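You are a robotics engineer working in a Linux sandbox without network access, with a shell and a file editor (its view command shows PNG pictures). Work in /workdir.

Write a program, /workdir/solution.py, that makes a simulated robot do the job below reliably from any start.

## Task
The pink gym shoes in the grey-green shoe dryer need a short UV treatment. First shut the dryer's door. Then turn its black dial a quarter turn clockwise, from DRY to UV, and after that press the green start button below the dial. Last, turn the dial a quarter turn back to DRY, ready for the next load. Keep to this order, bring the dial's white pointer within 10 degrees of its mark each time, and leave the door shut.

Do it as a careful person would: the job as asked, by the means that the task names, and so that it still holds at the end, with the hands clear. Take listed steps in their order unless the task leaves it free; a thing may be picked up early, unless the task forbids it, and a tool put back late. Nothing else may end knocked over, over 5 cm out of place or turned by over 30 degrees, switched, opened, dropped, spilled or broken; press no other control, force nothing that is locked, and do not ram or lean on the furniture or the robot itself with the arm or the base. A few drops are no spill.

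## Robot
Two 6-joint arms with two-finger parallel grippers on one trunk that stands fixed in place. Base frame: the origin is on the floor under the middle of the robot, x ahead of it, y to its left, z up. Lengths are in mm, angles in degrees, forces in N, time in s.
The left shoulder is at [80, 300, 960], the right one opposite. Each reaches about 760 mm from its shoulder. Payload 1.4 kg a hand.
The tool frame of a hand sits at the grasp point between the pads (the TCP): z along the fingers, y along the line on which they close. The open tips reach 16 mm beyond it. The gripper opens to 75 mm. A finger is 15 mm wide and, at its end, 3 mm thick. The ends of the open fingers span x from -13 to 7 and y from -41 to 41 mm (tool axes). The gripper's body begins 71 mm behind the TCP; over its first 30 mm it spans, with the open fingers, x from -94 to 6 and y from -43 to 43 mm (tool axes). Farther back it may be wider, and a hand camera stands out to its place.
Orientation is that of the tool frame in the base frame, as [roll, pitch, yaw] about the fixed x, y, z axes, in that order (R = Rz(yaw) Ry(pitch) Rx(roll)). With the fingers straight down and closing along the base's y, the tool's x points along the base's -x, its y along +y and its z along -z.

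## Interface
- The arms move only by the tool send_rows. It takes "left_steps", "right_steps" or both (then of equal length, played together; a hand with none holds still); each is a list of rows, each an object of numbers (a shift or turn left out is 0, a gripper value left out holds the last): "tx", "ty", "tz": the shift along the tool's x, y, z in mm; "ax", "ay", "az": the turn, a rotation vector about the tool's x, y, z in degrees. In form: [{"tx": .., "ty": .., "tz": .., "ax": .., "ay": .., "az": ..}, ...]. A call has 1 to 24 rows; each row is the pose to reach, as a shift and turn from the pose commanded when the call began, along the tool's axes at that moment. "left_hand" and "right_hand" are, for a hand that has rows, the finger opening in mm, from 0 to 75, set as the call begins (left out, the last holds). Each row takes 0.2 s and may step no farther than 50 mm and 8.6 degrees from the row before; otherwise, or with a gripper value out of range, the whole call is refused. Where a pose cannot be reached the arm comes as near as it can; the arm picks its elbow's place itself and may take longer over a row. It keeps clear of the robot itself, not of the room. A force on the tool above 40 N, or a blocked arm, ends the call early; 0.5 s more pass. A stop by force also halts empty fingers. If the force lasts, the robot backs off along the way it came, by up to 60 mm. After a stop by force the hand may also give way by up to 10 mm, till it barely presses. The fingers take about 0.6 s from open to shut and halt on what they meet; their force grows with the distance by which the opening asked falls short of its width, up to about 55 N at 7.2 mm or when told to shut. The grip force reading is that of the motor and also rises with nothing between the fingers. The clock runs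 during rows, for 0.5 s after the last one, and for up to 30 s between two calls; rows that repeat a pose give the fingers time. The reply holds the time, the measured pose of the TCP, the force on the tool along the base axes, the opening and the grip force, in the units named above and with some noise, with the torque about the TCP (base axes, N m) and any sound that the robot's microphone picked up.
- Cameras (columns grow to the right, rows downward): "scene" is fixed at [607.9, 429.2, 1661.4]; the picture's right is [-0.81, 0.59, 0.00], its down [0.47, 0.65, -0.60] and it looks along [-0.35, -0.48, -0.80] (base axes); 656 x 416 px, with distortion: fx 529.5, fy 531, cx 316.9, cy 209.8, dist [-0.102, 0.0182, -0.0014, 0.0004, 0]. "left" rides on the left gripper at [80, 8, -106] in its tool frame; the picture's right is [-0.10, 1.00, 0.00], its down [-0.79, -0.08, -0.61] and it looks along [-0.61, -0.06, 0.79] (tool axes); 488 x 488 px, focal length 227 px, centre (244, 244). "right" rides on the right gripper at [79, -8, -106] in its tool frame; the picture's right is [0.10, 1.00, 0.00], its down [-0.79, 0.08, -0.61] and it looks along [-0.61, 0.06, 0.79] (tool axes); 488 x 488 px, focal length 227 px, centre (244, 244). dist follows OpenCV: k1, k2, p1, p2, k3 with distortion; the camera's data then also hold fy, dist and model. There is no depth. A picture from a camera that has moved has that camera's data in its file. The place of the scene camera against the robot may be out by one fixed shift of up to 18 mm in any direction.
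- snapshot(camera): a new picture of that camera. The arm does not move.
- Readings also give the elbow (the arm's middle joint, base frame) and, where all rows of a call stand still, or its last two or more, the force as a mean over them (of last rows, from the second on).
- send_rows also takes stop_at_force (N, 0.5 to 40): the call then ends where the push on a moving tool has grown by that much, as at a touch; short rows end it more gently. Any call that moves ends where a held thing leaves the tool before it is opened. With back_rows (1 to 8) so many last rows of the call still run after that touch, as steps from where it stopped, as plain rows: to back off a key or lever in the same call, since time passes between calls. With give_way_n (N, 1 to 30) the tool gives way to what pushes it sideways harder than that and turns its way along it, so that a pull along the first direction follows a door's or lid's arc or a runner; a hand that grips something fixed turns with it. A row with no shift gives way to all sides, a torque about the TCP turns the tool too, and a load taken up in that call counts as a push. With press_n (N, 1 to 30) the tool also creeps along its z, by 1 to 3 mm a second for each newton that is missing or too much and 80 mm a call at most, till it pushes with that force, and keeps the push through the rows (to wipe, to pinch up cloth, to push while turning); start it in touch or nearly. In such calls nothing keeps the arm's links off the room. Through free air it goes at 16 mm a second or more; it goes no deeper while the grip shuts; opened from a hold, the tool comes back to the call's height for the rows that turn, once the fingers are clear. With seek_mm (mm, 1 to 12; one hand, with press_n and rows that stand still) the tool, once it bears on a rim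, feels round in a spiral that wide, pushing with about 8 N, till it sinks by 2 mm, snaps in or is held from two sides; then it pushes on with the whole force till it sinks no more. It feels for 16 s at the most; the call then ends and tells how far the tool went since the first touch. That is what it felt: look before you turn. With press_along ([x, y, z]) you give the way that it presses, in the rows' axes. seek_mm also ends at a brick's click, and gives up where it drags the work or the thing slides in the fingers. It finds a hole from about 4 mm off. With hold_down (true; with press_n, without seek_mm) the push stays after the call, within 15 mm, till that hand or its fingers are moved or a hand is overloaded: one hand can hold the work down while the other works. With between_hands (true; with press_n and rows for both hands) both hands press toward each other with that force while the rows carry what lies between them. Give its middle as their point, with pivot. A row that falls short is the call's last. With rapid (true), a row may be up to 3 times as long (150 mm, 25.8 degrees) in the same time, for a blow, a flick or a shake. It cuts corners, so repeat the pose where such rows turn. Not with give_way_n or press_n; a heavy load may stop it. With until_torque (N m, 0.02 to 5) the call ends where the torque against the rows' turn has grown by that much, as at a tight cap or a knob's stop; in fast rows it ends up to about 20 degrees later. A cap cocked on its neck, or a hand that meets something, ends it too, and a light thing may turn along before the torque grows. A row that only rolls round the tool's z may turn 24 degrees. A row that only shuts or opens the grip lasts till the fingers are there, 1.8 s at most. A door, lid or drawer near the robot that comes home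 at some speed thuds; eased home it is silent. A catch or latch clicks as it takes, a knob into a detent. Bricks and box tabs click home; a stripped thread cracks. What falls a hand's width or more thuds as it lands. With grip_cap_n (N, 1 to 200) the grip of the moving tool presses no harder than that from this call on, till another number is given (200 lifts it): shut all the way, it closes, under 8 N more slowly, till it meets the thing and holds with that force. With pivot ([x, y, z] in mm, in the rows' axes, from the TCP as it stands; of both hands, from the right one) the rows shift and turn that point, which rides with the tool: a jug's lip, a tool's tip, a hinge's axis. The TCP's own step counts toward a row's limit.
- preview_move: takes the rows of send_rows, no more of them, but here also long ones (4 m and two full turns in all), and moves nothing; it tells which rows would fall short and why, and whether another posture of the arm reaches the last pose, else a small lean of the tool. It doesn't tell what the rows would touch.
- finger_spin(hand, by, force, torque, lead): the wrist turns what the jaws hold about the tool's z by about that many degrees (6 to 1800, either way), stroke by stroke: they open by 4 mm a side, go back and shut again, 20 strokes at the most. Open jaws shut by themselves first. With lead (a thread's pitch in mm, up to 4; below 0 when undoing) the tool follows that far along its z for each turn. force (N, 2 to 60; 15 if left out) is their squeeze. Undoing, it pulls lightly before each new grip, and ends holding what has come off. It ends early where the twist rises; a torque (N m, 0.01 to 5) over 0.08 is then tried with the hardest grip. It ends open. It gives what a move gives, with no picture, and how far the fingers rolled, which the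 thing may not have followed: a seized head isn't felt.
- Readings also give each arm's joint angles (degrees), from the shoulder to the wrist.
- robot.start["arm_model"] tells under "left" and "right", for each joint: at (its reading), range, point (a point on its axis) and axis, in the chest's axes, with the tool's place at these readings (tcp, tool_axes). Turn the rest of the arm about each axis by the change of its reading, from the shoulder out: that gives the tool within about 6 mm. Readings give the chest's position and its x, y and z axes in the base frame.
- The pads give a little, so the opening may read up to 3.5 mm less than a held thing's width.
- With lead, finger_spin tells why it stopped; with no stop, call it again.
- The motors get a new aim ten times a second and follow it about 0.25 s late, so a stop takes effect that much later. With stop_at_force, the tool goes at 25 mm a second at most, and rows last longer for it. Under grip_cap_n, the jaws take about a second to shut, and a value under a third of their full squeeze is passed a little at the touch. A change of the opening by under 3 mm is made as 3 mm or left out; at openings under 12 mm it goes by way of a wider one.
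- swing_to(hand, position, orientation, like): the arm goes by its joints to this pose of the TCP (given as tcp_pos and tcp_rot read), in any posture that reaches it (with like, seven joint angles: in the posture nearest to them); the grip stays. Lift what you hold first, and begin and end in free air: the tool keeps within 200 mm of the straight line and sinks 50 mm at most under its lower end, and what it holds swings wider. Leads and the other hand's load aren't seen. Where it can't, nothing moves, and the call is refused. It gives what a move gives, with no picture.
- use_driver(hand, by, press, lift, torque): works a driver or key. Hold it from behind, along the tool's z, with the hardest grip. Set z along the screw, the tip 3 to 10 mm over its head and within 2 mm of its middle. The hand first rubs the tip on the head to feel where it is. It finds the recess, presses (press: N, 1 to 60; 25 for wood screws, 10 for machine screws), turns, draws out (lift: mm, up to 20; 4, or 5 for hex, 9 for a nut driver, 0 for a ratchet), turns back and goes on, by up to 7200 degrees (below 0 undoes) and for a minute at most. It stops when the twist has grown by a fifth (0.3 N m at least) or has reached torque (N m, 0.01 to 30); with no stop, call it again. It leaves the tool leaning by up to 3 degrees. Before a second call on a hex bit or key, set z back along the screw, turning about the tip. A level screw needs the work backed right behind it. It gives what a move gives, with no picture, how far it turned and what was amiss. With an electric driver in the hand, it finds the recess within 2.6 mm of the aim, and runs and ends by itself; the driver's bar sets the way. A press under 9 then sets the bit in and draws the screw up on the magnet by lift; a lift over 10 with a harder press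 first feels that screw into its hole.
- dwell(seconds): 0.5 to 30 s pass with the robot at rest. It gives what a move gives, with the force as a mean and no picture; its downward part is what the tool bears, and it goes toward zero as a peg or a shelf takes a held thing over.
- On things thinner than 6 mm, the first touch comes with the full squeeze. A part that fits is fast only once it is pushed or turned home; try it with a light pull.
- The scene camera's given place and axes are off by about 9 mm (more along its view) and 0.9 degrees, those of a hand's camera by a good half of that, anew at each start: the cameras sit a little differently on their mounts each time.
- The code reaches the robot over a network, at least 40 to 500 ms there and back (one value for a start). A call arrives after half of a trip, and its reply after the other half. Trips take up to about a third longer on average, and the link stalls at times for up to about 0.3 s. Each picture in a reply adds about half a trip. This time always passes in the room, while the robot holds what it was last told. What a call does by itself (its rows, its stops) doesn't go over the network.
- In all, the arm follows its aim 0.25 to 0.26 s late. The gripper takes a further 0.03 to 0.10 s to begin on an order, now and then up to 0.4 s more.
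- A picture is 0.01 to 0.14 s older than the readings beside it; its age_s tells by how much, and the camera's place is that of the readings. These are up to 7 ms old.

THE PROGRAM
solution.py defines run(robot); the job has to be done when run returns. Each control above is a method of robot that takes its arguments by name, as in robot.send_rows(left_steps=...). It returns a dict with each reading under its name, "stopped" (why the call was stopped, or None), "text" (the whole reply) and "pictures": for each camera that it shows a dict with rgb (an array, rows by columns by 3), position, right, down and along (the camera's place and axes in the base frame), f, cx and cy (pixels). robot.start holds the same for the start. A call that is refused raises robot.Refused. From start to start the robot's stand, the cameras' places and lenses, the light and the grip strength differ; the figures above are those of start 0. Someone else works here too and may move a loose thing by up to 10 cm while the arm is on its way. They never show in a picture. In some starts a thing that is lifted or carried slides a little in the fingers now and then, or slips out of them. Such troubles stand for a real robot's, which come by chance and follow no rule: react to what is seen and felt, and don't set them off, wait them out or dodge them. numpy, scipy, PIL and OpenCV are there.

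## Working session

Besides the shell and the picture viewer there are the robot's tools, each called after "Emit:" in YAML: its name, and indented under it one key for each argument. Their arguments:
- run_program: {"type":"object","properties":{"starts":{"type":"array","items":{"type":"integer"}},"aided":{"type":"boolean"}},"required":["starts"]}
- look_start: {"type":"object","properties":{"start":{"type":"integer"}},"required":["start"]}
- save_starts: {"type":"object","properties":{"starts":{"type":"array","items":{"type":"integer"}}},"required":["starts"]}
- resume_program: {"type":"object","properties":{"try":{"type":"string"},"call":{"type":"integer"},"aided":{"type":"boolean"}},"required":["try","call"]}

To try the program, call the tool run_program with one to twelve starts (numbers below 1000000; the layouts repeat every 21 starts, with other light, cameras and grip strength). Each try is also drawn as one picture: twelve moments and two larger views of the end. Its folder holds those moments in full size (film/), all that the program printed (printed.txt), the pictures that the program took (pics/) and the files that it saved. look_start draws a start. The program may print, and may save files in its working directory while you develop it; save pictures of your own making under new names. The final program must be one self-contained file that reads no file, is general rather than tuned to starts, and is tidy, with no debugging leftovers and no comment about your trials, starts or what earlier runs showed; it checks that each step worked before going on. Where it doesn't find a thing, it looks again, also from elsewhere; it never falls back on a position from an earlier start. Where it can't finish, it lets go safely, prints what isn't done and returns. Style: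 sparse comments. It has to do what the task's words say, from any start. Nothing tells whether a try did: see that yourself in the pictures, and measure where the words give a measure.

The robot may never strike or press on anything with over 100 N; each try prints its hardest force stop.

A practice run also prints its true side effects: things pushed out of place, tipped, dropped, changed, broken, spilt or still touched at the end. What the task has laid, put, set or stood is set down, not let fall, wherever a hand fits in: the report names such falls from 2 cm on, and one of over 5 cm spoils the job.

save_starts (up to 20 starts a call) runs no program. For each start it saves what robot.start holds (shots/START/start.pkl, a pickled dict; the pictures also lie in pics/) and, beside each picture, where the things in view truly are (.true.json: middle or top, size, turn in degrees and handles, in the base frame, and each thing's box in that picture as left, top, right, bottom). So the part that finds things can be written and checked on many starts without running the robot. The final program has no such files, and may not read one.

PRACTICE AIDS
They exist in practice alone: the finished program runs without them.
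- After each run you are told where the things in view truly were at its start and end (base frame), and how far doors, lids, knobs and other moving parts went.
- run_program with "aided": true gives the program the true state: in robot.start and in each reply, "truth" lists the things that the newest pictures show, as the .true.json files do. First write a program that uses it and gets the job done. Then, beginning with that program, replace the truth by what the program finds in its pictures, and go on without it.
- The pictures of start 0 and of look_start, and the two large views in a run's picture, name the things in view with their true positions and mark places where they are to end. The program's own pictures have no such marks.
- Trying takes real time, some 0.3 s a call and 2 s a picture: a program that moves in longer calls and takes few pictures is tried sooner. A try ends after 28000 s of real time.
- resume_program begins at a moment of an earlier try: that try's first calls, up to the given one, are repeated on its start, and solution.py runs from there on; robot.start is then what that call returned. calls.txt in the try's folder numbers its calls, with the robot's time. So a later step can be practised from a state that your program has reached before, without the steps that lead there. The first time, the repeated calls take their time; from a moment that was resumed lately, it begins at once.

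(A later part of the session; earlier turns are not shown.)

```bash
cd /workdir && python3 - <<'E'
import glob
from PIL import Image, ImageDraw
ds = sorted(glob.glob('runs/011_*'))
S = Image.new('RGB', (6*330, 2*330))
for i, d in enumerate(ds):
    P = sorted(glob.glob(d + '/pics/*right.png'))
    im = Image.open(P[-2]).convert('RGB').resize((330, 330), Image.LANCZOS)
    ImageDraw.Draw(im).text((4, 4), d[-4:], fill=(255, 255, 0))
    S.paste(im, (i % 6 * 330, i // 6 * 330))
S.save('dev/final_sheet.png')
print(len(ds), 'tries')
E
grep -c dwell runs/011_*/calls.txt
```

```text
12 tries
runs/011_start4212/calls.txt:1
runs/011_start4213/calls.txt:0
runs/011_start4214/calls.txt:0
runs/011_start4215/calls.txt:0
runs/011_start4216/calls.txt:1
runs/011_start4217/calls.txt:1
runs/011_start4218/calls.txt:0
runs/011_start4219/calls.txt:0
runs/011_start4220/calls.txt:0
runs/011_start4221/calls.txt:0
runs/011_start4222/calls.txt:0
runs/011_start4223/calls.txt:1
```

View /workdir/runs/011_start4223/film.png

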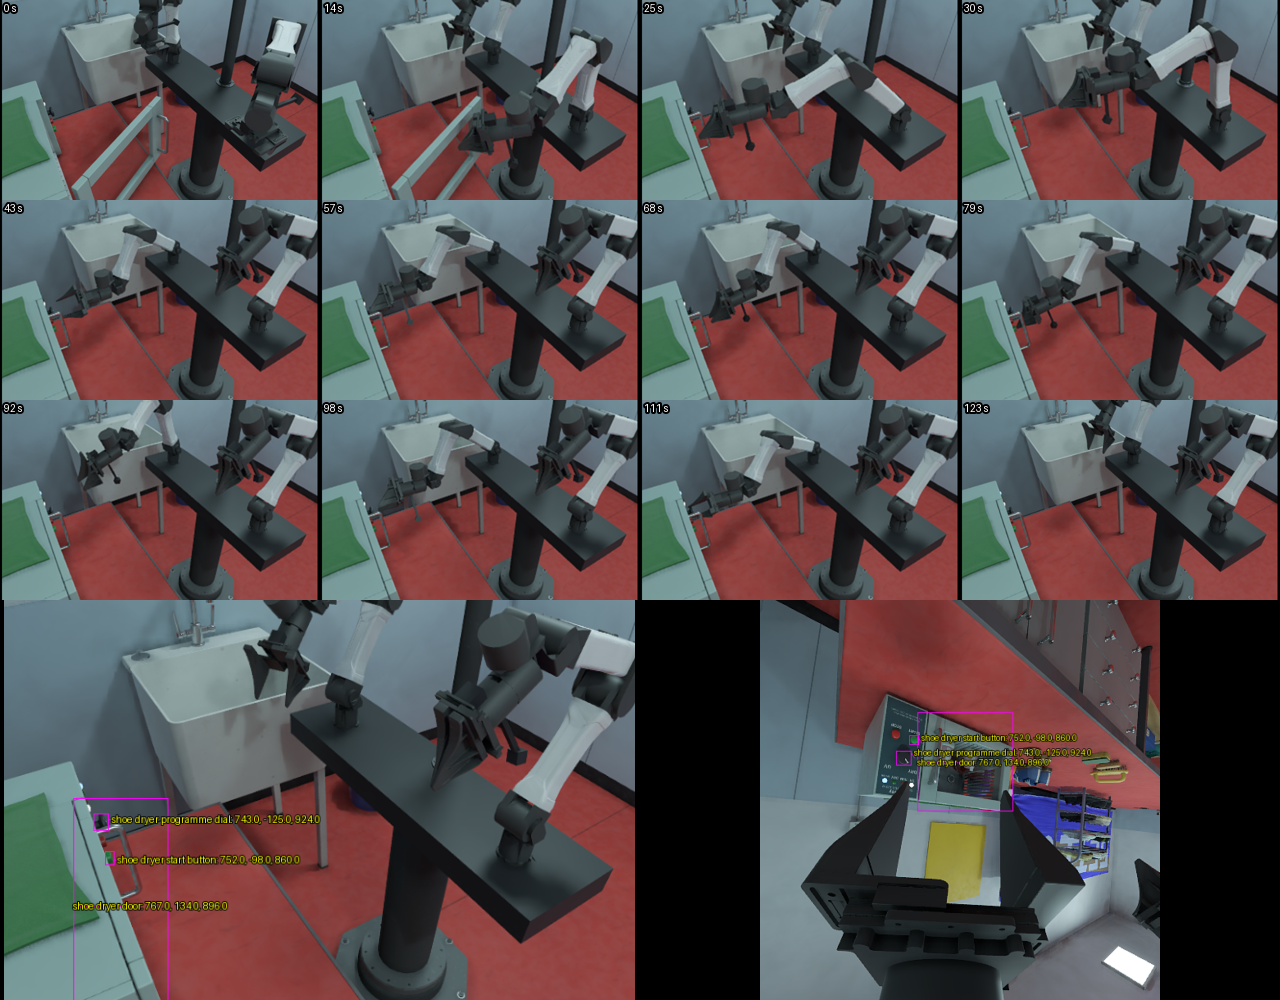

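View /workdir/dev/final_sheet.png

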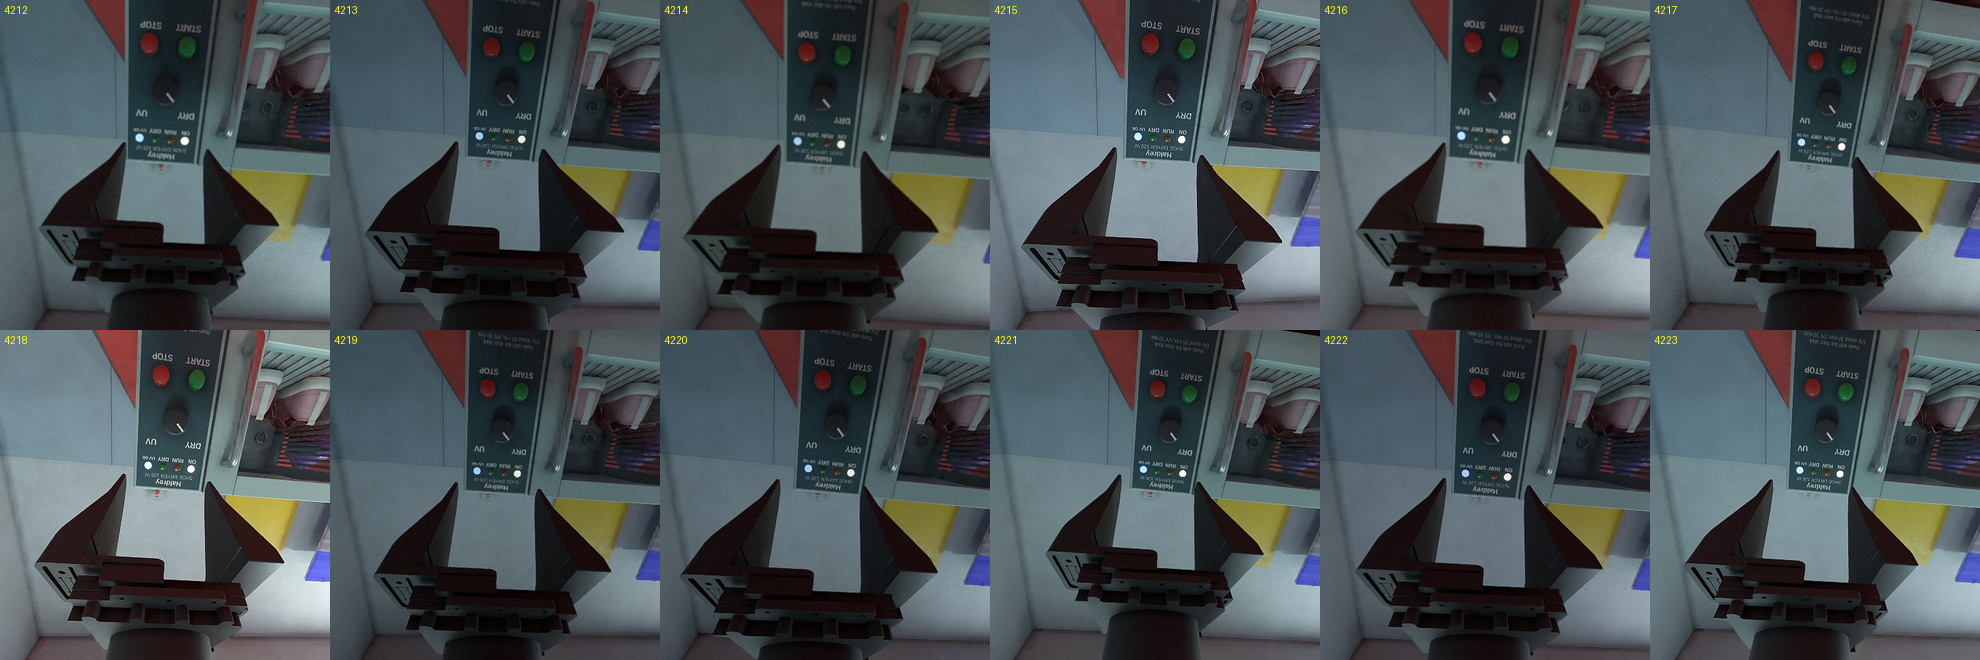

